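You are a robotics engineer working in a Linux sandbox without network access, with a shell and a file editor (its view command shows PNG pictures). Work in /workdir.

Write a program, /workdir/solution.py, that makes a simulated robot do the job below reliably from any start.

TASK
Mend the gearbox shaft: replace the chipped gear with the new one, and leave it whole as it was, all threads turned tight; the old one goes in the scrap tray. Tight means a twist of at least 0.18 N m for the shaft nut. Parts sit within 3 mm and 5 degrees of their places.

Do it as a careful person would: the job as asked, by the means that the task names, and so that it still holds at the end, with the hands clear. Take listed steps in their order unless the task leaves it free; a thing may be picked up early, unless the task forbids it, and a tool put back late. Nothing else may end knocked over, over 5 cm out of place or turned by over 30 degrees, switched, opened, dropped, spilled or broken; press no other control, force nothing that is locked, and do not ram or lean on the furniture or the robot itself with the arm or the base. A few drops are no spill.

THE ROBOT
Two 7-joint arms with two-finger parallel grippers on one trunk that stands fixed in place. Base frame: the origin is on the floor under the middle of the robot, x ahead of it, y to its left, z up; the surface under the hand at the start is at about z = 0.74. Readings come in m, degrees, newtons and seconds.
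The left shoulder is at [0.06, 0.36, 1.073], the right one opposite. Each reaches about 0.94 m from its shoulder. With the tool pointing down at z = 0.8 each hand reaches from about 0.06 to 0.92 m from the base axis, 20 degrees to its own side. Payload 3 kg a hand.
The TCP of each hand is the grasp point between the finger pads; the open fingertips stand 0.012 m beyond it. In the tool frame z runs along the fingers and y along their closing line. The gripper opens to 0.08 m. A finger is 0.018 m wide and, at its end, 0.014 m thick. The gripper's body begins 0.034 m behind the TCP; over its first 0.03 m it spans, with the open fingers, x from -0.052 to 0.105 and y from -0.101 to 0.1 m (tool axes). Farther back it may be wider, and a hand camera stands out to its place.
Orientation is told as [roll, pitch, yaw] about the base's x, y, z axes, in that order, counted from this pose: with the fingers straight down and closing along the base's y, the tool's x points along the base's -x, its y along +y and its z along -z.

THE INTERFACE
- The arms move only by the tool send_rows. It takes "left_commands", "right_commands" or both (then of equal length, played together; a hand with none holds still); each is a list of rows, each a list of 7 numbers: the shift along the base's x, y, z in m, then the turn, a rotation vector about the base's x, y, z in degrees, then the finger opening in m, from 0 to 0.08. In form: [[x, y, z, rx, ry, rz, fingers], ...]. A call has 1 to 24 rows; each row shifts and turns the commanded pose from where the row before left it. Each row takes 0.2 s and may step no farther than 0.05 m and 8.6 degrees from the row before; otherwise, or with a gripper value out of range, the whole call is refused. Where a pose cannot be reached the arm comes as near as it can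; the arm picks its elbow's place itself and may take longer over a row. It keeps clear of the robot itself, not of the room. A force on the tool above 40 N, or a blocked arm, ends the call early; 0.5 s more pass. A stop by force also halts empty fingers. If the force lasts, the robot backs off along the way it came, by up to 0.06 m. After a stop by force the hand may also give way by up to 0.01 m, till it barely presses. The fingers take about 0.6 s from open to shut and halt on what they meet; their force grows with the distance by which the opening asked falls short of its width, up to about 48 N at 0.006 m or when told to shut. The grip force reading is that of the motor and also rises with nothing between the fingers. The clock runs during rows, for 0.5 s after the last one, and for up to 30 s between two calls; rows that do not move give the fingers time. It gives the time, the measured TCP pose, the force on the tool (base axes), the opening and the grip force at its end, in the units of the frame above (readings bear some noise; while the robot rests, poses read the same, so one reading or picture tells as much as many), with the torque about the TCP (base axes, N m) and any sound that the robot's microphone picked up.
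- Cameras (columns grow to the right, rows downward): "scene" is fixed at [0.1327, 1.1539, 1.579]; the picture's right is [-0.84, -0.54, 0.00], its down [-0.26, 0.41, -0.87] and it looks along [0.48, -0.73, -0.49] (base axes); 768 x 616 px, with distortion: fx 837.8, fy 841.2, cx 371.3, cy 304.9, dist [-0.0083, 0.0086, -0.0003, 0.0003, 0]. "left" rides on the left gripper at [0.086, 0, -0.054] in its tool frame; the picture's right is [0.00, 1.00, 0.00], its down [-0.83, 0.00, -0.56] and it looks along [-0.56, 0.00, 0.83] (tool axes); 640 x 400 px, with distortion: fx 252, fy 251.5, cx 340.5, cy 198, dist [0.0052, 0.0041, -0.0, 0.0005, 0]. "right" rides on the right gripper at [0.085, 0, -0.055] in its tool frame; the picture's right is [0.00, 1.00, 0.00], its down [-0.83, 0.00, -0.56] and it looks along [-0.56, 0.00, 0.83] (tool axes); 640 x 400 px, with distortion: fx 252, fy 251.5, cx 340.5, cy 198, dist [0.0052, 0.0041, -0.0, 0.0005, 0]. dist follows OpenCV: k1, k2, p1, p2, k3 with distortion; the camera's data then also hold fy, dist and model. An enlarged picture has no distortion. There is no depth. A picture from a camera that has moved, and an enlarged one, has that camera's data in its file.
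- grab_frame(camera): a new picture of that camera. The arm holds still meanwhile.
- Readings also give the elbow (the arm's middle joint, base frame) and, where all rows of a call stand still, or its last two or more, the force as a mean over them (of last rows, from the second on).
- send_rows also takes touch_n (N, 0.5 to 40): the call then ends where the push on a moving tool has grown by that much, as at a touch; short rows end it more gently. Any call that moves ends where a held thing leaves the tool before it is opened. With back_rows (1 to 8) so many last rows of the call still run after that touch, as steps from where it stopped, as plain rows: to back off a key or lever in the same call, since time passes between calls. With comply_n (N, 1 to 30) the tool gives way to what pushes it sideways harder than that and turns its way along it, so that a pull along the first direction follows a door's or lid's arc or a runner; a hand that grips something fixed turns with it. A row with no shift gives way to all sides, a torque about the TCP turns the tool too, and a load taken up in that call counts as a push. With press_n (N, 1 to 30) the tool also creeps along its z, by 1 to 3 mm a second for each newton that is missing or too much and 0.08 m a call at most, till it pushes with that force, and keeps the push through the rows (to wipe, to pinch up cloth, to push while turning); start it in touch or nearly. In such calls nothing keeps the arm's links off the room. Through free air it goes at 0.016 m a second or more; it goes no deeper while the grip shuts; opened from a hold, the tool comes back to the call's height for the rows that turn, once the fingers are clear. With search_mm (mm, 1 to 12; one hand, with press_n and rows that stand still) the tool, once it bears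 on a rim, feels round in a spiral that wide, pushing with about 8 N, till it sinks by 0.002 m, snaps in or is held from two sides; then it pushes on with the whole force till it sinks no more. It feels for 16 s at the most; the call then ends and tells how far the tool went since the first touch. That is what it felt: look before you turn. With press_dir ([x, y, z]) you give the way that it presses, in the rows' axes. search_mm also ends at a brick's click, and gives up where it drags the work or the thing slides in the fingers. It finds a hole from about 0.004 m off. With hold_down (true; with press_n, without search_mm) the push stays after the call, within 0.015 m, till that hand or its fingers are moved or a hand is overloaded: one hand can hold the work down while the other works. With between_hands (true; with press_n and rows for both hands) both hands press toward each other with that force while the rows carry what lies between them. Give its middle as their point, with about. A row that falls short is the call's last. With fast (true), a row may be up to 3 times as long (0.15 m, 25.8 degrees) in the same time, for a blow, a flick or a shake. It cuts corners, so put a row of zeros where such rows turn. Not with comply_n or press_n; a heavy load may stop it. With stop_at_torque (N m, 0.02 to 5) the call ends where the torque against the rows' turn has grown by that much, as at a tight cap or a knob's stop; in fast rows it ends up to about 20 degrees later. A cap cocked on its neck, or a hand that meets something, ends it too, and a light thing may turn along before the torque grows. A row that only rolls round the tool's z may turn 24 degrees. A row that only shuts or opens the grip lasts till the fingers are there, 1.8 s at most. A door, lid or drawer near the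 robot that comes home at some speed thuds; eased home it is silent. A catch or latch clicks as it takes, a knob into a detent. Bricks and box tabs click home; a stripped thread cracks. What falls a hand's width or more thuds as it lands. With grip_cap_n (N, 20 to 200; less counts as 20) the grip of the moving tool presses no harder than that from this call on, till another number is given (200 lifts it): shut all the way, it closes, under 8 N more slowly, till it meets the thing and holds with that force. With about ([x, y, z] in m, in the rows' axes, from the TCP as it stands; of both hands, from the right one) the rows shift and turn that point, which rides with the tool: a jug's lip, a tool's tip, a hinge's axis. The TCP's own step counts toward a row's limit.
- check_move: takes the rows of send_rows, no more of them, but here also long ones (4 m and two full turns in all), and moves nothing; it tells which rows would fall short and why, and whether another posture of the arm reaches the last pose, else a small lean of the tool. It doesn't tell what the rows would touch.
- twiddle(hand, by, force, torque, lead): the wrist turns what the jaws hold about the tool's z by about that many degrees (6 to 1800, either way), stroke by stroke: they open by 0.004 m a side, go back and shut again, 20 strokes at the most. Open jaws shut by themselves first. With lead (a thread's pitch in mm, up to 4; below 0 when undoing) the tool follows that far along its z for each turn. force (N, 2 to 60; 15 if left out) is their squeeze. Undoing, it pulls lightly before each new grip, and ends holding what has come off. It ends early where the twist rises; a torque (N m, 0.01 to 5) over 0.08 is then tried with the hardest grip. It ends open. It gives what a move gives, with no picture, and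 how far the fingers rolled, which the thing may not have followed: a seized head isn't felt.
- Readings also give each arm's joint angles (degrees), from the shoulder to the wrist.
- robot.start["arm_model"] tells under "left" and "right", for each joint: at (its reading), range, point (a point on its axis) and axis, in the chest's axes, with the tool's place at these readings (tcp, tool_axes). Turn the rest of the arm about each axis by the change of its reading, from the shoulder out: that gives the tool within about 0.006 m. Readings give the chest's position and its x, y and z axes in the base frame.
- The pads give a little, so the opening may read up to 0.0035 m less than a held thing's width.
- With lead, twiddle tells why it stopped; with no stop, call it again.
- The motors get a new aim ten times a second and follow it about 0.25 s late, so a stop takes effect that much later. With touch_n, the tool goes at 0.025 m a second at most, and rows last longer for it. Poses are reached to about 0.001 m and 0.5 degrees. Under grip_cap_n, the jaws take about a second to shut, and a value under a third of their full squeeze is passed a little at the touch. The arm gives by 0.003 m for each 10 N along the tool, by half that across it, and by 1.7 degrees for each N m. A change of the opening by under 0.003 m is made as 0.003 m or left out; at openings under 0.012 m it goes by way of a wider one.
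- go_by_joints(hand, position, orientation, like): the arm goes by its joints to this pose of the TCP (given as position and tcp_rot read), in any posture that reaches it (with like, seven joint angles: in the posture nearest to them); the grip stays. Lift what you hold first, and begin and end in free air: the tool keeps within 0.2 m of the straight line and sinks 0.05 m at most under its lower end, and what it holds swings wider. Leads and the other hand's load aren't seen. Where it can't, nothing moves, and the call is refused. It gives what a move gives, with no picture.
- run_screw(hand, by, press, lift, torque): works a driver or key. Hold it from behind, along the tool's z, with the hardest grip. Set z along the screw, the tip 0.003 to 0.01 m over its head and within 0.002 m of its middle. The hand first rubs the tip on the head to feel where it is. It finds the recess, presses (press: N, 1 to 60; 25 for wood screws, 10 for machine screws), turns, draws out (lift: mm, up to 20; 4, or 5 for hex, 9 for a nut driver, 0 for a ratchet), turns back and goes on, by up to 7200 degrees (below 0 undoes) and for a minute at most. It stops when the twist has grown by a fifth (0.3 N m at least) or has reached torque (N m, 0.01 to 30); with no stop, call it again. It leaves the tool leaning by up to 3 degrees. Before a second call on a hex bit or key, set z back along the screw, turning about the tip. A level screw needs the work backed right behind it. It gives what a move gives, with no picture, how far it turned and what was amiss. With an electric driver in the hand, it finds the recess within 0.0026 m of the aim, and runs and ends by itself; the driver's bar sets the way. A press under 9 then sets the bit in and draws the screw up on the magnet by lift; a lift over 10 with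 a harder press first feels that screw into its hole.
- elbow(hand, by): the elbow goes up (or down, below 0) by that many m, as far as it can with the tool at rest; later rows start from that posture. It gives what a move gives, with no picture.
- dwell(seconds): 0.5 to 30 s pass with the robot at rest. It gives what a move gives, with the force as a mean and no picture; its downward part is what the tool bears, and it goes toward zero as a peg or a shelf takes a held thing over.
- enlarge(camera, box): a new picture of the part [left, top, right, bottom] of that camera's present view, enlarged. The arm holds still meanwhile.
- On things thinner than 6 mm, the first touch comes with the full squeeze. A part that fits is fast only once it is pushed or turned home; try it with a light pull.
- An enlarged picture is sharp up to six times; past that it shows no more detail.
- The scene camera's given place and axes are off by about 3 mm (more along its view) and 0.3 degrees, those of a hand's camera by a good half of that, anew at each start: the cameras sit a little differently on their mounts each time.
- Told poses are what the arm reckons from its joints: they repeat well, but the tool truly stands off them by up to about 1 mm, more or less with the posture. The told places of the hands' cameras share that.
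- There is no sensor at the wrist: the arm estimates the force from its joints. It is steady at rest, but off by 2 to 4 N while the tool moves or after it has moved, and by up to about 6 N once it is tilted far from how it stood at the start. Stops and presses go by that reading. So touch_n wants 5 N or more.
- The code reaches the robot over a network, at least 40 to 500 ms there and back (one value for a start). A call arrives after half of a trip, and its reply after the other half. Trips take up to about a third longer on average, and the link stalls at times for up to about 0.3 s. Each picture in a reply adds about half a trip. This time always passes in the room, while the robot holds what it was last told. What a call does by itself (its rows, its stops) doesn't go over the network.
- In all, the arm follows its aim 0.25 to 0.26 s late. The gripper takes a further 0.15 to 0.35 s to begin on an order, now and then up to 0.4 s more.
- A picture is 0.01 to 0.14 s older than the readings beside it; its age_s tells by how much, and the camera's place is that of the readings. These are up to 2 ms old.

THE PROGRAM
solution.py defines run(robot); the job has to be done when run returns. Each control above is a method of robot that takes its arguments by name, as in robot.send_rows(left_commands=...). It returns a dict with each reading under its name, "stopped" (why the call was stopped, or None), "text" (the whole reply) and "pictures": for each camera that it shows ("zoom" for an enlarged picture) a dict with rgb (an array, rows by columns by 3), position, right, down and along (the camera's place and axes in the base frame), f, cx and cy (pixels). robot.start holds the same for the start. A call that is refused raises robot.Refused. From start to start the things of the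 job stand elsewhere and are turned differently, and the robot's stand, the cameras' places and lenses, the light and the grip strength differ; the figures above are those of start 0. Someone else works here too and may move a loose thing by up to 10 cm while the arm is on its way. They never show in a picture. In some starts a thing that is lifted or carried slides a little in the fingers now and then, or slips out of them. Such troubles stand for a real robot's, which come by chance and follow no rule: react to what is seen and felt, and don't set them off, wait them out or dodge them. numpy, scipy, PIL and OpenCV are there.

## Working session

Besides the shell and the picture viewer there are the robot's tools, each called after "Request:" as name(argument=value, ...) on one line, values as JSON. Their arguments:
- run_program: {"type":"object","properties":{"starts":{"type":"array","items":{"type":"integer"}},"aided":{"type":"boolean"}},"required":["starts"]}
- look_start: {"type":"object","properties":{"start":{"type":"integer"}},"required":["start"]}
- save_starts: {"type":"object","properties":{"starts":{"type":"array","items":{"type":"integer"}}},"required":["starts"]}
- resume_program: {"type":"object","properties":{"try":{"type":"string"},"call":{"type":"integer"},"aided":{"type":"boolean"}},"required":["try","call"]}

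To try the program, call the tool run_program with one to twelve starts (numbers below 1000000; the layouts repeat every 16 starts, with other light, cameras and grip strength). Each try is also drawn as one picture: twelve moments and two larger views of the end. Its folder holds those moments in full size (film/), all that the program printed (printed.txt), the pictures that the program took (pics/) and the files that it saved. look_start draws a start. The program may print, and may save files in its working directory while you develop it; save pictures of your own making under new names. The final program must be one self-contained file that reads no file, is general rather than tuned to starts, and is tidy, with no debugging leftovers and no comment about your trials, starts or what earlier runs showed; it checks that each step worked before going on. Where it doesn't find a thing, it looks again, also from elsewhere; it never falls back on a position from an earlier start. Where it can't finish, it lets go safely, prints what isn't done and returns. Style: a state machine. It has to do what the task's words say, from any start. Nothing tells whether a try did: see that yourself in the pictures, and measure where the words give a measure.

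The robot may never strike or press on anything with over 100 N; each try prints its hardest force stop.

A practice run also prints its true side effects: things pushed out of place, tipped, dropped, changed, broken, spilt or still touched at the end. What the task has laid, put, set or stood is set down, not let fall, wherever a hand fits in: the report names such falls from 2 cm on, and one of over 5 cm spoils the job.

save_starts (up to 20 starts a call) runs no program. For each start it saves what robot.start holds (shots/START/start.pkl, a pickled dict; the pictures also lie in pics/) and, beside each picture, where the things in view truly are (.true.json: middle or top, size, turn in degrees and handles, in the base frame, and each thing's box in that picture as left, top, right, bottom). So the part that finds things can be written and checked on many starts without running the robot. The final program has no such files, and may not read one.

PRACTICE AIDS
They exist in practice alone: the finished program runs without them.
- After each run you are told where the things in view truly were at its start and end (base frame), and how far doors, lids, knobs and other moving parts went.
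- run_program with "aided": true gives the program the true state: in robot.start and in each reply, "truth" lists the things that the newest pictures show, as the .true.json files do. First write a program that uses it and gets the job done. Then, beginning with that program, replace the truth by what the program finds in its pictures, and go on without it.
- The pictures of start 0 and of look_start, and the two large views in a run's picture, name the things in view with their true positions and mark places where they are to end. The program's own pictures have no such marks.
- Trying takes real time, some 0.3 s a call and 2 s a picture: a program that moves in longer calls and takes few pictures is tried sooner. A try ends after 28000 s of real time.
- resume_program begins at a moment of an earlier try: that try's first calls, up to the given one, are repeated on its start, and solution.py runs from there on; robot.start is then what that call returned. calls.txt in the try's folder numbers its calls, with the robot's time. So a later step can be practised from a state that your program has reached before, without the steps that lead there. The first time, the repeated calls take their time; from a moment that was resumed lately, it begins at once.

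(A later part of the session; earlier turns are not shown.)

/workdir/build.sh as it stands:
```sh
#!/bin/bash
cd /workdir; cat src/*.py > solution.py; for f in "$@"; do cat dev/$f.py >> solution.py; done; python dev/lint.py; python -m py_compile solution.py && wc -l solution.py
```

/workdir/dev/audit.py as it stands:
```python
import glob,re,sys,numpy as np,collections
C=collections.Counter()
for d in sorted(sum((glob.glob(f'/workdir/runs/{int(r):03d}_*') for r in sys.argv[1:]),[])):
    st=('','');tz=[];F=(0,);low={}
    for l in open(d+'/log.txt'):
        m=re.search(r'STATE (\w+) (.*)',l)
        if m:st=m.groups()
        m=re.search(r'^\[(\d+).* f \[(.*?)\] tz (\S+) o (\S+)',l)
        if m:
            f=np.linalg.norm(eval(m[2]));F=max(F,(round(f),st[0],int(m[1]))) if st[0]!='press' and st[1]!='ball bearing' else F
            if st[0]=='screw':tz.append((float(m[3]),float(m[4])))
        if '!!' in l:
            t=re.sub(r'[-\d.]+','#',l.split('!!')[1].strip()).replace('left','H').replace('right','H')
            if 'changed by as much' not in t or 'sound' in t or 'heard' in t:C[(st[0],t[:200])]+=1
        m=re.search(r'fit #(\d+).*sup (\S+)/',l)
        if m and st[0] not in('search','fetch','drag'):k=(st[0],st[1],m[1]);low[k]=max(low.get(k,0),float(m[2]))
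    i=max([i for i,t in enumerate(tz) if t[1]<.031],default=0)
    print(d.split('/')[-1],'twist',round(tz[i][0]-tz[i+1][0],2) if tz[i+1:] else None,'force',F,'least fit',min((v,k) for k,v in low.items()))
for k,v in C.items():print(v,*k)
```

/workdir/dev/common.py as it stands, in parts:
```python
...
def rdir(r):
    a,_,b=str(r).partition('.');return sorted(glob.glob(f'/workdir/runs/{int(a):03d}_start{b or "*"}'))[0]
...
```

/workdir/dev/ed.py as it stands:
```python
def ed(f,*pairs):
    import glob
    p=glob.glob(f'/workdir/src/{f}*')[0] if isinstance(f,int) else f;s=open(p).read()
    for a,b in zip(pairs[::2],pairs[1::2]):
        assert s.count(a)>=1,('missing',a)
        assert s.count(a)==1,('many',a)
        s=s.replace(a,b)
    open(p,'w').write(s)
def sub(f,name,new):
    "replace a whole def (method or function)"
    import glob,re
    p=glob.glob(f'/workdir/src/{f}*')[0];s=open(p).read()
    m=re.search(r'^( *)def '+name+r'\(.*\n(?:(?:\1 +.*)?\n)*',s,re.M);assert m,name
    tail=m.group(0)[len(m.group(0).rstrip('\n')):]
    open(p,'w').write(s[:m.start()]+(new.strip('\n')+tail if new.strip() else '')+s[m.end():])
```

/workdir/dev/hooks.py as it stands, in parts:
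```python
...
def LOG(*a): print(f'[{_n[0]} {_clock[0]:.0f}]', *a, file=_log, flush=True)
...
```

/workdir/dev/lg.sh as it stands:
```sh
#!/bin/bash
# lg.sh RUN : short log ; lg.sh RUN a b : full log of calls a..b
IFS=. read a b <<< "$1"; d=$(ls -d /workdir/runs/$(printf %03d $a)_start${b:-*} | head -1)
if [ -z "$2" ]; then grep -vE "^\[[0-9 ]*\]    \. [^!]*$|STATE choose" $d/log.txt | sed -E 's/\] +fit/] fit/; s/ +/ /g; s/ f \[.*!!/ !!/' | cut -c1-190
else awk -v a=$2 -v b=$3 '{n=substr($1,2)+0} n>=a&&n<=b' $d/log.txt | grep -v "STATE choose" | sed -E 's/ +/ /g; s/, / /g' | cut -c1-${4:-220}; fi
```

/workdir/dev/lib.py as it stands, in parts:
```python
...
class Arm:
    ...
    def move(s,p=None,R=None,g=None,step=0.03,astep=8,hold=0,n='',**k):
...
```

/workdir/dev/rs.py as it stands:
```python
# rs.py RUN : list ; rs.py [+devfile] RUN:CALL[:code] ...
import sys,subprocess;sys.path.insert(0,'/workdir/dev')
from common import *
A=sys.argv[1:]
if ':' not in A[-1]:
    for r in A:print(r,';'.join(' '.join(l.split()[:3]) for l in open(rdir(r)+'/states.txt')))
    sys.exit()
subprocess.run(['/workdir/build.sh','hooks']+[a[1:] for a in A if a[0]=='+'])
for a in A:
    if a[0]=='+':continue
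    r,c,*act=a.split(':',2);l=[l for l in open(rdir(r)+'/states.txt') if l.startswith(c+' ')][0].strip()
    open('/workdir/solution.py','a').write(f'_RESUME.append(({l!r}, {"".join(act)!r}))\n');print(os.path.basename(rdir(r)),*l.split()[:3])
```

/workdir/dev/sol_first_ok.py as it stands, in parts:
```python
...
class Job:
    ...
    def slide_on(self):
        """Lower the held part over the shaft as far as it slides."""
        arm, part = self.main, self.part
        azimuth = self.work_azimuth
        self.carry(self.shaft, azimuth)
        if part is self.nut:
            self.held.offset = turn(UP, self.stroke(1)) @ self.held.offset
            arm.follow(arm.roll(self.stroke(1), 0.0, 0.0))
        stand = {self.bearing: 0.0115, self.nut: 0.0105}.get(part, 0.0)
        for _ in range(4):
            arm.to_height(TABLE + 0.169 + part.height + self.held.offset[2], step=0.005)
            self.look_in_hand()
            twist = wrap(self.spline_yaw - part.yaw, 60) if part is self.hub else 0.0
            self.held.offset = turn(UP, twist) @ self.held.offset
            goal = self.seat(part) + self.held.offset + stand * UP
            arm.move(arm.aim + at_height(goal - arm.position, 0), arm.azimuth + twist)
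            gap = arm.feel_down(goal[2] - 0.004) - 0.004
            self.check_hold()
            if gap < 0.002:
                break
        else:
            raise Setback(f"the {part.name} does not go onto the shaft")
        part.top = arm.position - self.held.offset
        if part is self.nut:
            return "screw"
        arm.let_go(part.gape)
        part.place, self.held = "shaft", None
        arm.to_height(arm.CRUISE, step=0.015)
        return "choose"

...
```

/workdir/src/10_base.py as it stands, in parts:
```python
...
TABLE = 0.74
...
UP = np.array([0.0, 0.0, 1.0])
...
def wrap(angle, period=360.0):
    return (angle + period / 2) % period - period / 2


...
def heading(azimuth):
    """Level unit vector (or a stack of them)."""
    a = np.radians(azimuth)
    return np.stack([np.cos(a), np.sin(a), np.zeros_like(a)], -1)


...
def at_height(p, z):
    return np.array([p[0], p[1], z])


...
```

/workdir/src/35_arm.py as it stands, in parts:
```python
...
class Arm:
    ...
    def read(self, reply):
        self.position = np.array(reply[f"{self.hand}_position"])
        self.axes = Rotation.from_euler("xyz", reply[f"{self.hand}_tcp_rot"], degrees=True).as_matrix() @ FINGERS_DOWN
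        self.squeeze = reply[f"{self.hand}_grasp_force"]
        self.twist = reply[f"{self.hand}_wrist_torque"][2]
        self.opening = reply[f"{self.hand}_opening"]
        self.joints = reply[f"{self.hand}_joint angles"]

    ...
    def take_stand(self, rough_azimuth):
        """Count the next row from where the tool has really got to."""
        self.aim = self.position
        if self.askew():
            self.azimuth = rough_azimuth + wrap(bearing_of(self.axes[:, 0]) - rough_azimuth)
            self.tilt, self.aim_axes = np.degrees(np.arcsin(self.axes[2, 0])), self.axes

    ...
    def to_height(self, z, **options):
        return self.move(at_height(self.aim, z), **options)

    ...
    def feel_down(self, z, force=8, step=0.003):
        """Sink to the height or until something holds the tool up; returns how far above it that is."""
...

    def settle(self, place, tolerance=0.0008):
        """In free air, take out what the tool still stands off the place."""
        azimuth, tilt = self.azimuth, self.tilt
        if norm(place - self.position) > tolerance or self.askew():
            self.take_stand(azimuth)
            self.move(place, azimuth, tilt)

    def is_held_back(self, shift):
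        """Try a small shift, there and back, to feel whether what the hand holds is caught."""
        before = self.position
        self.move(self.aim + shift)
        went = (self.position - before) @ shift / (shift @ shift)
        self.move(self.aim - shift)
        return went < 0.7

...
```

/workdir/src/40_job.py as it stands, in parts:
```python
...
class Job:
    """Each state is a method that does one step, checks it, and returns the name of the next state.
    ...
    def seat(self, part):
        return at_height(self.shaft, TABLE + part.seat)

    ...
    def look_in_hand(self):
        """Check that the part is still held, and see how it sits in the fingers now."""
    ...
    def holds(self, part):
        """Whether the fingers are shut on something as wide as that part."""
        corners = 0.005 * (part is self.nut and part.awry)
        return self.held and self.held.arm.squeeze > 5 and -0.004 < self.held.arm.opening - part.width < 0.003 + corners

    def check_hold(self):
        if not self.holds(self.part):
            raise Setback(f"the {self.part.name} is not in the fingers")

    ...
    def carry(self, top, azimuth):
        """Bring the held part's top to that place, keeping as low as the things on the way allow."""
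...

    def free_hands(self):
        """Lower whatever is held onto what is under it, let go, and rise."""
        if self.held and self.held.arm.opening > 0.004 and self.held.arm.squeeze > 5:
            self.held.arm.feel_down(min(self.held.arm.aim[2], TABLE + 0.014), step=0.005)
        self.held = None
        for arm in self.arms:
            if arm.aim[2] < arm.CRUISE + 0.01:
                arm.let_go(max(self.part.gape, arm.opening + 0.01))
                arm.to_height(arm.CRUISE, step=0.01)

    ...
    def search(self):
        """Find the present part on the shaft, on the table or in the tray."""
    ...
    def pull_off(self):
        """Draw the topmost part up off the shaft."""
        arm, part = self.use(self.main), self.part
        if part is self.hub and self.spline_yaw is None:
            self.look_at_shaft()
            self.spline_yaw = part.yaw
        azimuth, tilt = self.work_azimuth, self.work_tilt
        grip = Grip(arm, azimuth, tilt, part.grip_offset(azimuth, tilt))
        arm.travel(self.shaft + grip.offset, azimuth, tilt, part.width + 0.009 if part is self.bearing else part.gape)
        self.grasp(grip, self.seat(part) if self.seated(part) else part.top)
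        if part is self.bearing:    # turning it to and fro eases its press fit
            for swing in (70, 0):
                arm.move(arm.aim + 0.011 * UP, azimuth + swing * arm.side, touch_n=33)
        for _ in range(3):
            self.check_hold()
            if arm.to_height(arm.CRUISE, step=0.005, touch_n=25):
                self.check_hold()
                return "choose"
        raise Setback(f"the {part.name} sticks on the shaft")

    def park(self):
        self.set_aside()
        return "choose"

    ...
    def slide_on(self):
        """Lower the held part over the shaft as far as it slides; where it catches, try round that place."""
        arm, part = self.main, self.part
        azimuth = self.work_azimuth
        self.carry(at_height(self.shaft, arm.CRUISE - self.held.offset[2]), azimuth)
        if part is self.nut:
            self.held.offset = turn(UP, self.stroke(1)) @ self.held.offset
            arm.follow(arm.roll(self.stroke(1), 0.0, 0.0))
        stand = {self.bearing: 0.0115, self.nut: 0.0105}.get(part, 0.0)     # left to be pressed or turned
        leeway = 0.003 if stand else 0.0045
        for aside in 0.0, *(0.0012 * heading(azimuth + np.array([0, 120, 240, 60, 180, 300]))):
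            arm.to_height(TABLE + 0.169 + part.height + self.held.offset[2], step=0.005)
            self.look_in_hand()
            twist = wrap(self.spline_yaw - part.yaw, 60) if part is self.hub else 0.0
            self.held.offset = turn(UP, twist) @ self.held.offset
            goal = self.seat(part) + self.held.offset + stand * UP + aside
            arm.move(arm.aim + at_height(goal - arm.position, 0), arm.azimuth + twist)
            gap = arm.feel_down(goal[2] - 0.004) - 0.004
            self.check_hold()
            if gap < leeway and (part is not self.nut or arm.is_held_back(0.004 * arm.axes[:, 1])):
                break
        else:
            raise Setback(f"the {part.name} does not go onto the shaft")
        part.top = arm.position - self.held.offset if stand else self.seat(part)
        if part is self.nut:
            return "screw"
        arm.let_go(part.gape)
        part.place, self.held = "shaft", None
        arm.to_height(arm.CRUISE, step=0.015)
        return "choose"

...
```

```bash
cd /workdir && wc -l runs/04[357]_start53003/calls.txt; for r in 043 045 047; do echo $r; sed -n '96,100p;111p;181,182p;291,292p' runs/${r}_start53003/calls.txt | cut -c1-110 | tr '\n' ';'; echo; done; dev/lg.sh 47.53003 291 300 170; dev/lg.sh 45.53003 289 293 170; python dev/audit.py 47
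```

```text
  580 runs/043_start53003/calls.txt
  480 runs/045_start53003/calls.txt
  543 runs/047_start53003/calls.txt
 1603 total
043
96 227.9 s send_rows;97 232.4 s send_rows;98 233.6 s send_rows;99 235.4 s send_rows;100 239.2 s send_rows;111 261.2 s send_rows;181 428.3 s send_rows;182 431.5 s send_rows;291 719.6 s enlarge;292 723.2 s send_rows;
045
96 227.9 s send_rows;97 232.4 s send_rows;98 233.6 s send_rows;99 235.4 s send_rows;100 239.2 s send_rows;111 261.2 s send_rows;181 428.3 s send_rows;182 431.5 s send_rows;291 662.6 s send_rows;292 667.6 s send_rows;
047
96 227.9 s send_rows;97 233.4 s send_rows;98 234.6 s send_rows;99 236.8 s send_rows;100 240.6 s send_rows;111 263.9 s send_rows;181 435.0 s send_rows;182 438.2 s send_rows;291 668.9 s send_rows;292 673.9 s send_rows;
[291 0] STATE slide_on shaft nut
[292 674] . l 19 d [ 45.1 -350.8 182. ] -109.0 p [0.7162 0.2433 0.9502] f [-0.3 1.2 -0.3] tz -0.06 o 0.0 38.2 q [ 49 37 -46 96 30 60 -160]
[292 674] SETBACK the shaft nut is not in the fingers
[292 674] STATE recover shaft nut
[293 675] . l 1 d [0. 0. 0.] 0.0 p [0.7161 0.2434 0.9504] f [-0.3 1.3 -0.2] tz -0.06 o 0.0 37.8 q [ 49 37 -46 96 30 60 -160]
[294 677] . l 2 d [ 0. 0. 10.4] 0.0 p [0.7164 0.2434 0.9609] f [-1.2 0.3 -0.4] tz 0.1 o 0.0505 0.1 q [ 50 37 -48 96 30 61 -160]
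[295 678] . l 2 d [ 0. 0. -10.4] 0.0 p [0.7155 0.2434 0.9506] f [-1.5 0.8 -0.9] tz 0.07 o 0.0505 0.1 q [ 50 38 -48 97 30 60 -160]
[295 678] STATE search shaft nut
[296 681] . l 5 d [-56.5 74.2 120. ] -20.0 p [0.6599 0.3182 1.07 ] f [-0.9 0.6 0.0] tz -0.15 o 0.0801 0.0 q [ 77 -3 -73 130 -15 23 -157]
[297 682] . l 3 d [ 54. -74.4 -10. ] -7.0 p [0.714 0.2434 1.0608] f [-1.1 0.2 0.4] tz -0.17 o 0.0801 0.0 q [ 64 17 -55 117 17 26 -180]
[298 682] fit #1 shaft nut [0.7932 0.3655 0.7691] moved [ 77.1 122.1 6.1] yaw 39.3 lean 0.0 sup 0.21/0.18 
[299 682] fit #2 shaft nut [0.7922 0.3789 0.757 ] moved [-2.3 8.3 4. ] yaw 45.1 lean 0.0 sup 0.40/0.23 
[299 682] fit #2 shaft nut [0.7954 0.3714 0.7642] moved [1.8 4. 1.2] yaw 40.8 lean 0.0 sup 0.36/0.29 
[299 682] fit #2 shaft nut [0.7943 0.3677 0.772 ] moved [ 1.3 3.5 -0.8] yaw 38.7 lean 0.0 sup 0.43/0.39 
[299 682] fit #2 shaft nut [0.7911 0.3744 0.77 ] moved [-3.3 3.8 16.8] yaw 40.6 lean 0.0 sup 0.43/0.25 
[299 682] fit #2 shaft nut [0.7697 0.1862 0.7471] moved [ 53.6 -57.2 -15.9] yaw 36.6 lean 0.0 sup 0.20/0.14 
[300 682] fit #3 shaft nut [0.7518 0.1827 0.7621] moved [-17.8 -4.3 9.1] yaw -3.1 lean 0.0 sup 0.32/0.16 
[300 682] fit #3 shaft nut [0.752 0.1819 0.7561] moved [-17.5 -6.4 -6.9] yaw -1.1 lean 0.0 sup 0.29/0.21 
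[300 682] fit #3 shaft nut [0.7517 0.1824 0.7598] moved [-17.6 -7.3 -13. ] yaw -3.4 lean 0.0 sup 0.32/0.12 
[300 682] fit #3 shaft nut [0.752 0.1821 0.7573] moved [-17.6 -4.9 4.2] yaw -1.3 lean 0.0 sup 0.29/0.18 
[300 682] fit #3 shaft nut [0.7815 0.3499 0.7596] moved [ 65.4 106.5 -3.4] yaw -4.8 lean 0.0 sup 0.14/0.11 
[289 658] . l 1 d [0.8 0.9 0. ] 0.0 p [0.7255 0.52 0.7951] f [-0.9 0.5 0.5] tz -0.1 o 0.05 0.0 q [ 20 55 -40 92 43 50 -89]
[290 660] . l 8 d [ 0. 0. -36.7] 0.0 p [0.7256 0.5202 0.7579] f [-1.3 0.4 0.6] tz -0.01 o 0.05 0.0 q [ 18 59 -37 90 44 47 -89]
[291 663] . l 1 d [0. 0. 0.] 0.0 p [0.7256 0.5203 0.7581] f [-1.1 0.5 0.6] tz 0.0 o 0.0292 49.3 q [ 18 59 -37 90 44 47 -89]
[291 663] STATE slide_on shaft nut
[292 668] . l 19 d [ 45.1 -350.8 182. ] -109.0 p [0.7711 0.1696 0.9393] f [-0.5 -0.6 -1.2] tz -0.02 o 0.0292 48.9 q [ 32 44 -24 77 19 63 -154]
[293 671] . l 12 d [0. 0. 0.] 240.0 p [0.7712 0.1701 0.9397] f [-1.4 1.9 0.6] tz 0.02 o 0.0292 49.4 q [ 51 58 -58 74 48 74 73]
047_start53003 twist 0.61 force (12, 'slide_on', 495) least fit (0.65, ('recover', 'shaft nut', '26'))
1 screw stopped in row # (H hand): the torque grew by the amount asked; the commanded pose is now the measured one
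```

View /workdir/runs/047_start53003/film.png

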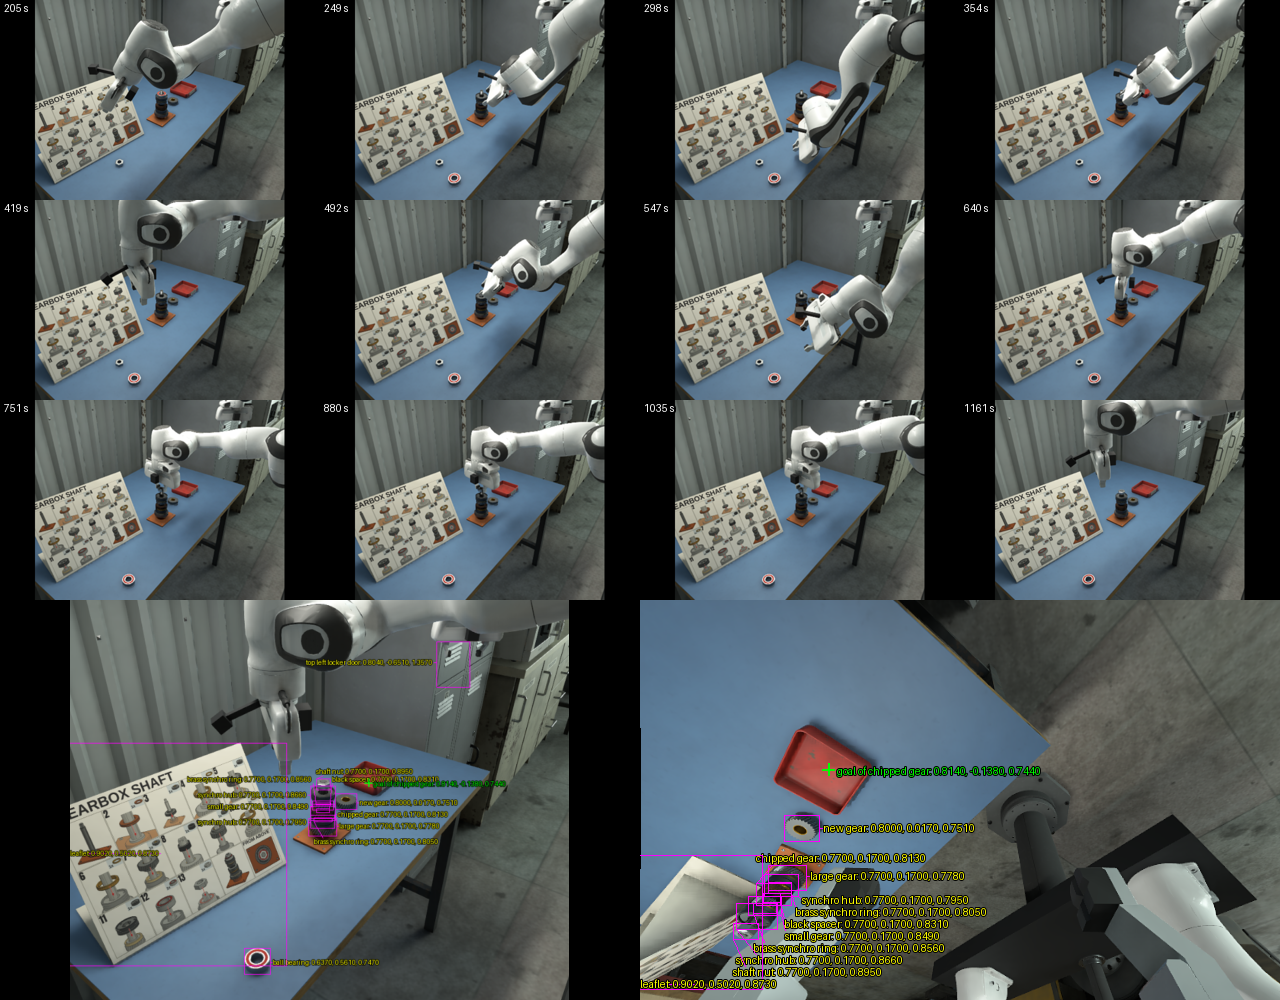

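```bash
cd /workdir && python dev/rs.py 47.53003; cat > dev/att.py <<'E'
import re,sys,numpy as np
sys.path.insert(0,'dev');from common import rdir
L=open(rdir(sys.argv[1])+'/log.txt').read().split('\n');part=None;cur=None
def out():
    global cur
    if cur and 'stop' in cur: print(cur['n'],'off',(cur['off']*1000).round(1),cur['txt'],'stop',cur['stop'],'-> top',((cur['stop']-cur['off']-[.77,.17,.9115])*1000).round(1),'f',cur['f'],cur['q'])
    cur=None
for l in L:
    m=re.search(r'STATE (\w+) ?(.*)',l)
    if m:
        out(); part=m[2] if m[1]=='slide_on' and 'nut' in m[2] else None
        if part: print('--')
        continue
    m=re.search(r' \. \w \d+ d \[([^\]]*)\].* p \[([^\]]*)\] f (\[.*?\]).* q (\[.*?\])',l)
    if m:
        p=np.array(m[2].split(),float)
        if cur and float(m[1].split()[2])<-1: cur.update(stop=p,f=m[3],q=re.sub(' +',' ',m[4]))
        continue
    m=re.search(r'\[(\d+).*fit #\d+ [a-z ]+ \[([^\]]*)\] moved \[([^\]]*)\] (.*)',l)
    if m and part: out(); cur=dict(n=m[1],off=p-np.array(m[2].split(),float),txt=m[4][9:])
E
python dev/att.py 47.53003; python dev/att.py 45.53003;  python dev/att.py 46.53003; python dev/att.py 43.53003
```

```text
47.53003 291 slide_on shaft_nut;292 recover shaft_nut;295 search shaft_nut;307 fetch shaft_nut;315 slide_on shaft_nut;352 recover shaft_nut;361 fetch shaft_nut;368 slide_on shaft_nut;405 recover shaft_nut;414 fetch shaft_nut;420 slide_on shaft_nut;457 recover shaft_nut;466 fetch shaft_nut;472 slide_on shaft_nut;496 screw shaft_nut;542 finish shaft_nut
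--
--
319 off [0.  0.2 1.2]  lean 0.8 sup 0.82/0.59  stop [0.7708 0.1698 0.9216] -> top [ 0.8 -0.4  8.9] f [1.0, 1.0, 1.3] [ 56 66 -68 74 60 78 70]
324 off [0.2 0.2 0.7]  lean 1.0 sup 0.81/0.62  stop [0.7718 0.17   0.9212] -> top [ 1.6 -0.2  9. ] f [0.1, 0.6, 0.0] [ 55 66 -68 74 60 77 70]
329 off [0.1 0.  0.8]  lean 1.1 sup 0.77/0.45  stop [0.7691 0.1703 0.9211] -> top [-1.   0.3  8.8] f [-0.1, 0.0, 1.6] [ 56 65 -67 74 59 77 70]
334 off [-0.1 -0.1  0.1]  lean 1.0 sup 0.79/0.62  stop [0.7705 0.1681 0.9212] -> top [ 0.6 -1.8  9.6] f [0.2, 1.1, 1.3] [ 55 65 -67 74 59 77 70]
339 off [0.  0.  0.5]  lean 1.1 sup 0.79/0.52  stop [0.7703 0.1709 0.9213] -> top [0.3 0.9 9.3] f [-0.5, 0.1, 1.2] [ 55 65 -66 74 58 76 70]
344 off [-0.1  0.3  0.9]  lean 1.2 sup 0.83/0.61  stop [0.7698 0.1692 0.9211] -> top [-0.1 -1.1  8.7] f [-0.4, -0.2, 2.0] [ 55 64 -66 74 58 76 70]
349 off [-0.1  0.   0.7]  lean 1.2 sup 0.82/0.57  stop [0.7711 0.1689 0.9213] -> top [ 1.2 -1.1  9.1] f [-0.8, 0.7, 0.9] [ 54 64 -65 74 57 76 70]
--
372 off [ 0.   1.3 -0.8]  lean 0.6 sup 0.76/0.50  stop [0.7704 0.1704 0.9193] -> top [ 0.4 -0.9  8.6] f [-0.2, -0.2, 0.8] [ 54 63 -63 74 55 75 71]
377 off [ 0.3  1.3 -0.7]  lean 0.7 sup 0.77/0.48  stop [0.772  0.1717 0.9191] -> top [1.7 0.4 8.3] f [-0.4, 0.1, 1.4] [ 53 63 -62 74 55 75 71]
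382 off [ 0.   1.3 -0.6]  lean 0.9 sup 0.79/0.55  stop [0.7695 0.1717 0.9191] -> top [-0.5  0.4  8.2] f [0.0, 0.6, 1.5] [ 54 62 -62 75 54 74 71]
387 off [ 0.3  1.1 -0.9]  lean 0.9 sup 0.81/0.55  stop [0.7708 0.1699 0.9189] -> top [ 0.5 -1.2  8.3] f [-0.8, 1.1, 1.1] [ 53 62 -62 74 54 74 71]
392 off [ 0.3  1.1 -0.8]  lean 1.1 sup 0.82/0.57  stop [0.7705 0.1721 0.9191] -> top [0.2 1.  8.4] f [0.3, 0.9, 0.7] [ 53 62 -61 75 53 74 71]
397 off [ 0.3  1.3 -0.9]  lean 1.2 sup 0.79/0.48  stop [0.7699 0.1703 0.9191] -> top [-0.4 -1.   8.5] f [0.5, 0.2, 0.5] [ 53 61 -61 75 53 73 72]
402 off [ 0.3  1.2 -0.7]  lean 1.2 sup 0.76/0.50  stop [0.7719 0.1705 0.9189] -> top [ 1.6 -0.7  8.1] f [-0.5, -0.2, 0.7] [ 52 61 -60 74 52 73 72]
--
424 off [0.1 2.2 0.9]  lean 1.0 sup 0.78/0.61  stop [0.7708 0.1718 0.9208] -> top [ 0.7 -0.4  8.4] f [0.0, 0.3, 0.7] [ 52 59 -57 75 50 72 72]
429 off [0.2 2.1 0.7]  lean 1.1 sup 0.77/0.55  stop [0.7712 0.1721 0.9206] -> top [ 1.  -0.   8.4] f [1.1, 0.1, 0.0] [ 51 59 -57 75 49 72 72]
434 off [0.2 2.1 0.6]  lean 1.4 sup 0.77/0.55  stop [0.77   0.1725 0.9207] -> top [-0.2  0.4  8.6] f [0.8, -0.4, 0.5] [ 51 58 -57 76 49 71 72]
439 off [0.4 2.  0.3]  lean 1.6 sup 0.80/0.57  stop [0.771  0.1704 0.9203] -> top [ 0.6 -1.6  8.5] f [-0.2, 0.4, 0.9] [ 51 58 -56 75 48 71 73]
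444 off [0.5 2.1 0.5]  lean 1.7 sup 0.80/0.57  stop [0.7715 0.173  0.9204] -> top [1.  0.9 8.4] f [-1.0, 0.2, 0.9] [ 51 58 -56 75 48 71 73]
449 off [0.4 2.  0.7]  lean 1.8 sup 0.83/0.61  stop [0.7698 0.1714 0.9203] -> top [-0.6 -0.6  8.1] f [-0.6, 0.3, 1.8] [ 51 58 -55 76 48 71 73]
454 off [0.2 1.9 0.7]  lean 1.8 sup 0.79/0.55  stop [0.7712 0.171  0.92  ] -> top [ 1.  -0.9  7.8] f [-0.1, 0.2, 0.1] [ 50 58 -55 75 47 71 73]
--
476 off [0.7 2.1 0.3]  lean 0.5 sup 0.83/0.73  stop [0.7711 0.1719 0.9203] -> top [ 0.4 -0.2  8.5] f [0.4, 0.7, 0.5] [ 49 56 -52 75 44 70 74]
481 off [0.3 2.  0.7]  lean 0.9 sup 0.77/0.54  stop [0.772  0.1723 0.9203] -> top [1.7 0.3 8.1] f [0.0, 0.5, -0.3] [ 49 56 -52 75 44 70 75]
486 off [0.4 2.1 0.5]  lean 1.1 sup 0.80/0.59  stop [0.7698 0.1719 0.9202] -> top [-0.6 -0.2  8.2] f [-1.2, 0.4, 0.7] [ 49 56 -52 76 44 69 75]
491 off [0.2 2.2 0.8]  lean 1.1 sup 0.79/0.55  stop [0.7703 0.1695 0.9144] -> top [ 0.1 -2.7  2.1] f [0.7, -0.5, 1.3] [ 49 56 -51 75 44 69 75]
--
295 off [-0.3  0.1  1.6]  lean 1.0 sup 0.76/0.48  stop [0.7708 0.1702 0.9221] -> top [1.1 0.1 9. ] f [-1.1, 1.2, 0.0] [ 52 59 -58 75 50 72 72]
300 off [0.  0.4 1.8]  lean 1.2 sup 0.73/0.36  stop [0.771  0.1701 0.9219] -> top [ 1.  -0.3  8.6] f [-1.0, -0.1, 0.5] [ 52 59 -57 75 50 72 72]
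305 off [0.  0.1 2.2]  lean 1.3 sup 0.76/0.45  stop [0.7696 0.1703 0.9219] -> top [-0.4  0.2  8.2] f [-1.3, 0.1, 0.3] [ 52 59 -57 75 49 72 72]
310 off [-0.1  0.3  2.1]  lean 1.4 sup 0.74/0.39  stop [0.7704 0.1697 0.9218] -> top [ 0.5 -0.6  8.2] f [-1.3, 0.7, 0.3] [ 51 58 -57 75 49 72 73]
--
333 off [ 0.2  1.4 -0.4]  lean 0.8 sup 0.80/0.59  stop [0.7711 0.1709 0.9198] -> top [ 0.9 -0.5  8.7] f [-0.6, 0.2, 0.7] [ 50 57 -54 75 47 70 74]
338 off [0.3 1.  0.3]  lean 0.8 sup 0.77/0.50  stop [0.7709 0.1708 0.9198] -> top [ 0.6 -0.2  8. ] f [-0.5, 0.7, 0.7] [ 50 57 -54 75 46 70 74]
343 off [0.3 1.2 0.2]  lean 0.9 sup 0.80/0.57  stop [0.7706 0.1707 0.9196] -> top [ 0.3 -0.5  7.9] f [-0.2, 0.8, 0.7] [ 50 57 -53 75 46 70 74]
348 off [ 0.3  1.  -0.8]  lean 1.1 sup 0.80/0.54  stop [0.7707 0.1707 0.9195] -> top [ 0.4 -0.3  8.8] f [-0.8, 0.9, 1.2] [ 49 57 -53 75 45 70 74]
--
371 off [ 0.2  1.  -0.4]  lean 0.5 sup 0.80/0.55  stop [0.7709 0.1711 0.9199] -> top [0.7 0.1 8.8] f [0.1, 0.5, 0.7] [ 48 56 -51 75 43 69 75]
376 off [ 0.   1.1 -0.6]  lean 0.6 sup 0.82/0.61  stop [0.7702 0.1703 0.9197] -> top [ 0.2 -0.8  8.8] f [0.5, 1.6, 1.6] [ 48 55 -50 75 43 69 75]
381 off [0.2 0.9 0.1]  lean 0.8 sup 0.80/0.61  stop [0.7706 0.1703 0.9194] -> top [ 0.4 -0.6  7.8] f [-0.2, 1.5, 0.7] [ 48 55 -50 75 43 69 75]
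386 off [ 0.4  0.7 -0.6]  lean 0.9 sup 0.79/0.54  stop [0.7714 0.1707 0.9196] -> top [ 1.  -0.   8.7] f [-1.3, 0.9, 1.8] [ 48 55 -50 75 42 69 75]
--
408 off [0.4 1.6 4. ]  lean -4.1 sup 0.60/0.48  stop [0.7712 0.1711 0.9238] -> top [ 0.8 -0.5  8.3] f [-0.7, -0.3, 1.1] [ 46 53 -47 75 39 68 76]
413 off [0.2 1.3 4.1]  lean -4.0 sup 0.62/0.55  stop [0.7708 0.1711 0.9237] -> top [ 0.6 -0.2  8.1] f [-0.2, -0.9, 0.3] [ 46 53 -47 76 39 68 77]
418 off [0.3 1.3 3.9]  lean -3.7 sup 0.61/0.59  stop [0.7705 0.1702 0.9229] -> top [ 0.2 -1.1  7.5] f [-0.1, 0.6, 1.0] [ 46 53 -46 76 39 68 77]
423 off [0.3 1.7 4. ]  lean -0.7 sup 0.76/0.61  stop [0.7705 0.1698 0.9171] -> top [ 0.2 -1.9  1.6] f [0.2, 0.3, 1.8] [ 46 53 -46 76 39 67 77]
--
336 off [ 0.1 -0.2  3.9]  lean 2.7 sup 0.79/0.48  stop [0.7704 0.1699 0.9235] -> top [0.3 0.1 8.1] f [0.3, 0.5, 1.7] [ 50 56 -53 75 44 70 74]
341 off [-0.1 -0.4  3.6]  lean 2.7 sup 0.75/0.43  stop [0.7703 0.1696 0.9235] -> top [0.4 0.  8.4] f [-0.4, -0.1, 0.9] [ 49 56 -52 75 44 70 74]
346 off [-0.2 -0.1  3.4]  lean 2.9 sup 0.76/0.48  stop [0.7705 0.1696 0.9231] -> top [ 0.7 -0.3  8.2] f [-1.4, 0.4, 1.3] [ 49 56 -52 75 44 70 74]
351 off [-0.4 -0.5  3.6]  lean 2.9 sup 0.77/0.54  stop [0.7699 0.1678 0.9177] -> top [ 0.3 -1.7  2.6] f [-4.0, -1.3, 2.8] [ 49 56 -51 76 44 69 74]
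--
523 off [0.2 1.7 3.2]  lean -2.0 sup 0.69/0.50  stop [0.7702 0.1701 0.9157] -> top [ 0.  -1.6  1. ] f [-4.2, -0.8, 2.0] [ 38 48 -34 77 28 63 81]
```

```bash
cd /workdir && python - <<'E'
import sys; sys.path.insert(0,'dev')
from ed import *
ed(40,'''        for aside in 0.0, *(0.0012 * heading(azimuth + np.array([0, 120, 240, 60, 180, 300]))):
''','''        for _ in range(3):
''',' + stand * UP + aside\n',' + stand * UP\n',
'as far as it slides; where it catches, try round that place."""','as far as it slides."""',
'''            gap = arm.feel_down(goal[2] - 0.004) - 0.004
            self.check_hold()
''','''            gap = arm.feel_down(goal[2] - 0.004) - 0.004
            if gap > leeway and self.holds(part):
                arm.feel_round()
                gap = arm.feel_down(goal[2] - 0.004) - 0.004
            self.check_hold()
''')
ed(35,'''    def settle(self''','''    def feel_round(self):
        """Rub the held part on what holds it up, in a spiral, until it sinks."""
        self.move(press_n=8, press_dir=[0, 0, -1], search_mm=4)
        self.take_stand(self.azimuth)

    def settle(self''')
E
cat > dev/x2.py <<'E'
def trial(self):
    arm = self.main
    for part in (self.nut, self.bearing, self.hub, self.small, self.spacer, self.old):
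        self.part = part
        if part is not self.nut: self.pull_off()
        stand = {self.bearing: 0.0115, self.nut: 0.0105}.get(part, 0.0)
        self.carry(at_height(self.shaft, arm.CRUISE - self.held.offset[2]), self.work_azimuth)
        for a, r in ((0, .003), (120, .003), (240, .0025)) if part is self.nut else ((0, .003), (150, .003)):
            arm.to_height(TABLE + 0.169 + part.height + self.held.offset[2], step=0.005, touch_n=25)
            self.look_in_hand()
            twist = wrap(self.spline_yaw - part.yaw, 60) if part is self.hub else 0.0
            goal = self.seat(part) + self.held.offset + stand * UP + r * heading(a)
            arm.move(arm.aim + at_height(goal - arm.position, 0), arm.azimuth + twist)
            gap = arm.feel_down(goal[2] - 0.004) - 0.004; g2 = None
            if gap > .003:
                arm.feel_round(); p = arm.position
                g2 = arm.feel_down(goal[2] - 0.004) - 0.004
            LOG('TRIAL', part.name, a, 'gap', round(gap * 1000, 1), g2 and round(g2 * 1000, 1), 'top', ((arm.position - self.held.offset - self.shaft) * 1000).round(1)[:2], 'aim-pos', ((arm.aim - arm.position) * 1000).round(1))
        arm.to_height(arm.CRUISE, step=0.005, touch_n=25)
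        LOG('TRIAL up aim-pos', ((arm.aim - arm.position) * 1000).round(1))
        self.park()
Job.trial = trial
E
python dev/rs.py +x2 '43.53021:77:name="trial"'
```

```text
1569 solution.py
043_start53021 77 park shaft_nut
```

Request:
resume_program(try="043_start53021", call=77)

```text
start 53021: the program crashed; ended at 146 s after 4 calls; force stops 0; side effects: gb nut is still touched; picture: runs/048_start53021/film.png
truly, at the start (base frame, m): large gear middle [0.77, 0.17, 0.778], turned -90.0 degrees; synchro hub middle [0.77, 0.17, 0.795], turned -90.0 degrees; brass synchro ring middle [0.77, 0.17, 0.805], turned -90.0 degrees; new gear middle [0.864, 0.095, 0.751], turned 8.0 degrees; black spacer middle [0.77, 0.17, 0.831], turned -90.0 degrees; small gear middle [0.77, 0.17, 0.849], turned -90.0 degrees; brass synchro ring middle [0.77, 0.17, 0.856], turned -90.0 degrees; synchro hub middle [0.77, 0.17, 0.866], turned -90.0 degrees; ball bearing middle [0.77, 0.17, 0.88], turned -90.0 degrees; shaft nut middle [0.77, 0.17, 0.895], turned -90.0 degrees; chipped gear middle [0.77, 0.17, 0.813], turned -90.0 degrees; scrap tray top [0.82, -0.13, 0.744], turned -90.0 degrees; scrap tray middle [0.82, -0.13, 0.755], turned -90.0 degrees
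truly, at the end (base frame, m): large gear middle [0.77, 0.17, 0.778], turned -90.0 degrees; synchro hub middle [0.77, 0.17, 0.795], turned -90.0 degrees; brass synchro ring middle [0.77, 0.17, 0.805], turned -90.0 degrees; new gear middle [0.864, 0.095, 0.751], turned 8.0 degrees; black spacer middle [0.77, 0.17, 0.831], turned -90.0 degrees; small gear middle [0.77, 0.17, 0.849], turned -90.0 degrees; brass synchro ring middle [0.77, 0.17, 0.856], turned -90.0 degrees; synchro hub middle [0.77, 0.17, 0.866], turned -90.0 degrees; ball bearing middle [0.77, 0.17, 0.88], turned -90.0 degrees; shaft nut middle [0.771, 0.17, 0.916], turned 50.0 degrees; chipped gear middle [0.77, 0.17, 0.813], turned -90.0 degrees; scrap tray top [0.82, -0.13, 0.744], turned -90.0 degrees; leaflet middle [0.923, 0.467, 0.873], turned -78.0 degrees; scrap tray middle [0.82, -0.13, 0.755], turned -90.0 degrees; top left locker door middle [0.804, -0.651, 1.357], turned to 0.0 degrees (shut 0.0, open 105.0)
truly, parts that move: top left locker door turns from 0 (shut) to 105 (open) degrees: 0 at the start, 0 to 0 on the way, 0 at the end
calls 81 sim 146 real 11
Traceback (most recent call last):
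  File "solution.py", line 1508, in run
    try: (_resume if _RESUME else _run)(_Spy(robot))
         ~~~~~~~~~~~~~~~~~~~~~~~~~~~~~~^^^^^^^^^^^^^
  File "solution.py", line 1544, in _resume
    job.run()
    ~~~~~~~^^
  File "solution.py", line 757, in run
    state = getattr(self, state)()
  File "solution.py", line 1557, in trial
    self.look_in_hand()
    ~~~~~~~~~~~~~~~~~^^
  File "solution.py", line 936, in look_in_hand
    seen = fit_outline(view, part.rims, arm.position - self.held.offset, 0.007, (0.0, 0.003, -0.003, -0.006),
  File "solution.py", line 1489, in fit_outline
    s = _fit(view, rims, top, *a, **k); name = _J[0].part.name if _J[0].part else 'ball bearing'; t = _T.get(name); e = ''
                                                                  ^^^^^^^^^^
AttributeError: 'NoneType' object has no attribute 'part'
```

```bash
cd /workdir && echo "_wrap('trial')" >> dev/x2.py && python dev/rs.py +x2 '43.53021:77:name="trial"'
```

```text
1570 solution.py
043_start53021 77 park shaft_nut
```

Request:
resume_program(try="043_start53021", call=77)

```text
start 53021: the program ran to its end; ended at 473 s after 167 calls; force stops 0; side effects: none; picture: runs/049_start53021/film.png
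truly, at the start (base frame, m): large gear middle [0.77, 0.17, 0.778], turned -90.0 degrees; synchro hub middle [0.77, 0.17, 0.795], turned -90.0 degrees; brass synchro ring middle [0.77, 0.17, 0.805], turned -90.0 degrees; new gear middle [0.864, 0.095, 0.751], turned 8.0 degrees; black spacer middle [0.77, 0.17, 0.831], turned -90.0 degrees; small gear middle [0.77, 0.17, 0.849], turned -90.0 degrees; brass synchro ring middle [0.77, 0.17, 0.856], turned -90.0 degrees; synchro hub middle [0.77, 0.17, 0.866], turned -90.0 degrees; ball bearing middle [0.77, 0.17, 0.88], turned -90.0 degrees; shaft nut middle [0.77, 0.17, 0.895], turned -90.0 degrees; chipped gear middle [0.77, 0.17, 0.813], turned -90.0 degrees; scrap tray top [0.82, -0.13, 0.744], turned -90.0 degrees; scrap tray middle [0.82, -0.13, 0.755], turned -90.0 degrees
truly, at the end (base frame, m): large gear middle [0.77, 0.17, 0.778], turned -90.0 degrees; synchro hub middle [0.77, 0.17, 0.795], turned -90.0 degrees; brass synchro ring middle [0.77, 0.17, 0.805], turned -90.0 degrees; new gear middle [0.864, 0.095, 0.751], turned 8.0 degrees; black spacer middle [0.634, 0.235, 0.747], turned -84.0 degrees; small gear middle [0.665, 0.339, 0.751], turned -73.0 degrees; brass synchro ring middle [0.665, 0.339, 0.758], turned -73.0 degrees; synchro hub middle [0.755, 0.519, 0.749], turned -57.0 degrees; ball bearing middle [0.74, 0.414, 0.747], turned -65.0 degrees; shaft nut middle [0.634, 0.444, 0.746], turned 73.0 degrees; chipped gear middle [0.694, 0.04, 0.751], turned -97.0 degrees; scrap tray top [0.82, -0.13, 0.744], turned -90.0 degrees; scrap tray middle [0.82, -0.13, 0.755], turned -90.0 degrees
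Not done: the shaft nut is not in its place; the ball bearing is not in its place; the synchro hub is not in its place; the small gear is not in its place; the spacer is not in its place; the new gear is not in its place; the chipped gear is not seen in the scrap tray; the nut has not been tightened
calls 244 sim 473 real 388
```

```bash
cd /workdir && grep TRIAL runs/049_start53021/log.txt | sed -E 's/ +/ /g'; grep '!!' runs/049_start53021/log.txt | grep -v "stopped in row" | sed -E 's/ +/ /g; s/ tz.*!!/ !!/' | cut -c1-330 | head -14; dev/lg.sh 49.53021 82 90 120
```

```text
[86 154] TRIAL shaft nut 0 gap 5.5 -0.3 top [0.6 0.1] aim-pos [ 0.1 0. -3.7]
[93 165] TRIAL shaft nut 120 gap 5.1 -0.7 top [ 0.1 -0.1] aim-pos [ 0. 0. -3.3]
[100 175] TRIAL shaft nut 240 gap 5.9 -0.2 top [0.9 0.3] aim-pos [ 0. 0. -3.8]
[101 177] TRIAL up aim-pos [0.2 0. 0.9]
[119 210] TRIAL ball bearing 0 gap 1.9 None top [3.2 0. ] aim-pos [0. 0. 0.]
[123 215] TRIAL ball bearing 150 gap 1.4 None top [-2. 1.6] aim-pos [0. 0. 0.]
[124 217] TRIAL up aim-pos [0.1 0.3 0. ]
[145 255] TRIAL synchro hub 0 gap 42.6 -0.1 top [0.5 0.6] aim-pos [ 0. 0.1 -3.9]
[152 268] TRIAL synchro hub 150 gap 42.3 -0.3 top [0.6 0.1] aim-pos [ 0. 0.1 -3.7]
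[153 272] TRIAL up aim-pos [-0.2 0.1 0.4]
[173 309] TRIAL small gear 0 gap 0.4 None top [ 1.7 -0.3] aim-pos [0. 0. 0.]
[180 325] TRIAL small gear 150 gap 47.8 0.4 top [0.6 0.2] aim-pos [0. 0. 0.]
[181 329] TRIAL up aim-pos [-0.4 -0.1 0. ]
[202 370] TRIAL spacer 0 gap 60.6 47.7 top [0.4 0.1] aim-pos [0. 0. 0.]
[209 388] TRIAL spacer 150 gap 61.7 -0.4 top [ 0.2 -0.6] aim-pos [0. 0. 0.]
[210 392] TRIAL up aim-pos [-0.4 -0.2 -0.4]
[229 435] TRIAL chipped gear 0 gap 83.9 0.4 top [1.8 0.6] aim-pos [0. 0. 0.]
[237 458] TRIAL chipped gear 150 gap 86.5 2.3 top [0.9 0.2] aim-pos [0. 0. 0.]
[238 463] TRIAL up aim-pos [ 0.2 -0.1 -0.1]
[228 434] . l 1 d [0. 0. 0.] 0.0 p [0.7672 0.1693 0.8256] f [1.6, -1.5, -2.6] !! the left tool went since the first touch: [-0.0012, -0.0003, -0.0711]
[235 455] . l 1 d [0. 0. 0.] 0.0 p [0.7683 0.1695 0.8287] f [1.7, -1.2, -1.7] !! the left tool went since the first touch: [0.0031, -0.0006, -0.0804]
[82 147] . l 1 d [ 1.5 -0. 0. ] 0.0 p [0.7722 0.1701 0.9241] f [-0.5 -0.5 -0.9] tz 0.07 o 0.0292 42.6 q [ 10 43 7 77 -5 
[83 149] . l 5 d [ 0. 0. -14.6] 0.0 p [0.7724 0.1699 0.9186] f [-0.9 0.0 1.5] tz 0.1 o 0.0292 42.6 q [ 10 43 7 77 -5 60 
[84 150] . l 4 d [ 0. -0. -9.5] 0.0 p [0.7724 0.1698 0.9186] f [-0.9 0.2 1.3] tz 0.11 o 0.0292 42.3 q [ 10 43 7 77 -5 60
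[85 154] . l 1 d [0. 0. 0.] 0.0 p [0.7702 0.1701 0.9128] f [-1.7 0.9 1.8] tz 0.07 o 0.0292 42.3 q [ 10 43 7 78 -6 59 -14
[86 154] . l 2 d [ 0. 0. -3.7] 0.0 p [0.7701 0.1701 0.9128] f [-4.0 1.8 7.8] tz 0.07 o 0.0292 41.5 q [ 10 43 7 78 -6 59 
[86 154] TRIAL shaft nut 0 gap 5.5 -0.3 top [0.6 0.1] aim-pos [ 0.1 0. -3.7]
[87 156] . l 3 d [ 0. 0. 14.5] 0.0 p [0.7702 0.1703 0.9226] f [-0.4 -0.4 -1.0] tz 0.04 o 0.0292 41.8 q [ 10 43 7 78 -6 6
[88 156] fit #2 shaft nut [0.7711 0.1706 0.9206] moved [-0.2 0. -0.5] yaw 110.4 lean 0.6 sup 0.93/0.91 
[89 157] . l 1 d [-2. 2.3 0. ] 0.0 p [0.768 0.1722 0.9229] f [-0.8 -0.1 -1.2] tz 0.03 o 0.0292 41.6 q [ 10 42 7 79 -6 60
[90 158] . l 5 d [ 0. 0. -14.] 0.0 p [0.7688 0.1719 0.9186] f [-0.6 -1.2 1.0] tz 0.03 o 0.0292 42.2 q [ 10 42 7 79 -6 59
```

```bash
cd /workdir && python - <<'E'
import sys; sys.path.insert(0,'dev')
from ed import *
ed(40,'''            gap = arm.feel_down(goal[2] - 0.004) - 0.004
            if gap > leeway and self.holds(part):
                arm.feel_round()
                gap = arm.feel_down(goal[2] - 0.004) - 0.004
            self.check_hold()
            if gap < leeway and (part is not self.nut or arm.is_held_back(0.004 * arm.axes[:, 1])):
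''','''            is_down = self.sink_on(goal[2], 0.003 if stand else 0.0045)
            if is_down and (part is not self.nut or arm.is_held_back(0.004 * arm.axes[:, 1])):
''','''        leeway = 0.003 if stand else 0.0045
''','',
'''    def free_hands(self):''','''    def sink_on(self, z, leeway):
        """Sink the hand to that height, rubbing the held part round where it catches. True if it gets there."""
        for _ in range(3):
            gap = self.held.arm.feel_down(z - 0.004) - 0.004
            self.check_hold()
            if gap < leeway:
                return True
            self.held.arm.feel_round()
        return False

    def free_hands(self):''')
E
./build.sh hooks; grep -n "def slide_on" -A32 src/40_job.py; cp -r src src_050
```

```text
1552 solution.py
660:    def slide_on(self):
661-        """Lower the held part over the shaft as far as it slides."""
662-        arm, part = self.main, self.part
663-        azimuth = self.work_azimuth
664-        self.carry(at_height(self.shaft, arm.CRUISE - self.held.offset[2]), azimuth)
665-        if part is self.nut:
666-            self.held.offset = turn(UP, self.stroke(1)) @ self.held.offset
667-            arm.follow(arm.roll(self.stroke(1), 0.0, 0.0))
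668-        stand = {self.bearing: 0.0115, self.nut: 0.0105}.get(part, 0.0)     # left to be pressed or turned
669-        for _ in range(3):
670-            arm.to_height(TABLE + 0.169 + part.height + self.held.offset[2], step=0.005)
671-            self.look_in_hand()
672-            twist = wrap(self.spline_yaw - part.yaw, 60) if part is self.hub else 0.0
673-            self.held.offset = turn(UP, twist) @ self.held.offset
674-            goal = self.seat(part) + self.held.offset + stand * UP
675-            arm.move(arm.aim + at_height(goal - arm.position, 0), arm.azimuth + twist)
676-            is_down = self.sink_on(goal[2], 0.003 if stand else 0.0045)
677-            if is_down and (part is not self.nut or arm.is_held_back(0.004 * arm.axes[:, 1])):
678-                break
679-        else:
680-            raise Setback(f"the {part.name} does not go onto the shaft")
681-        part.top = arm.position - self.held.offset if stand else self.seat(part)
682-        if part is self.nut:
683-            return "screw"
684-        arm.let_go(part.gape)
685-        part.place, self.held = "shaft", None
686-        arm.to_height(arm.CRUISE, step=0.015)
687-        return "choose"
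688-
689-    def press(self):
690-        """Push the bearing home with the fingertips, one on each side of the thread."""
691-        arm = self.main
692-        arm.travel(self.shaft, self.work_azimuth, 0.0, 0.022)
```

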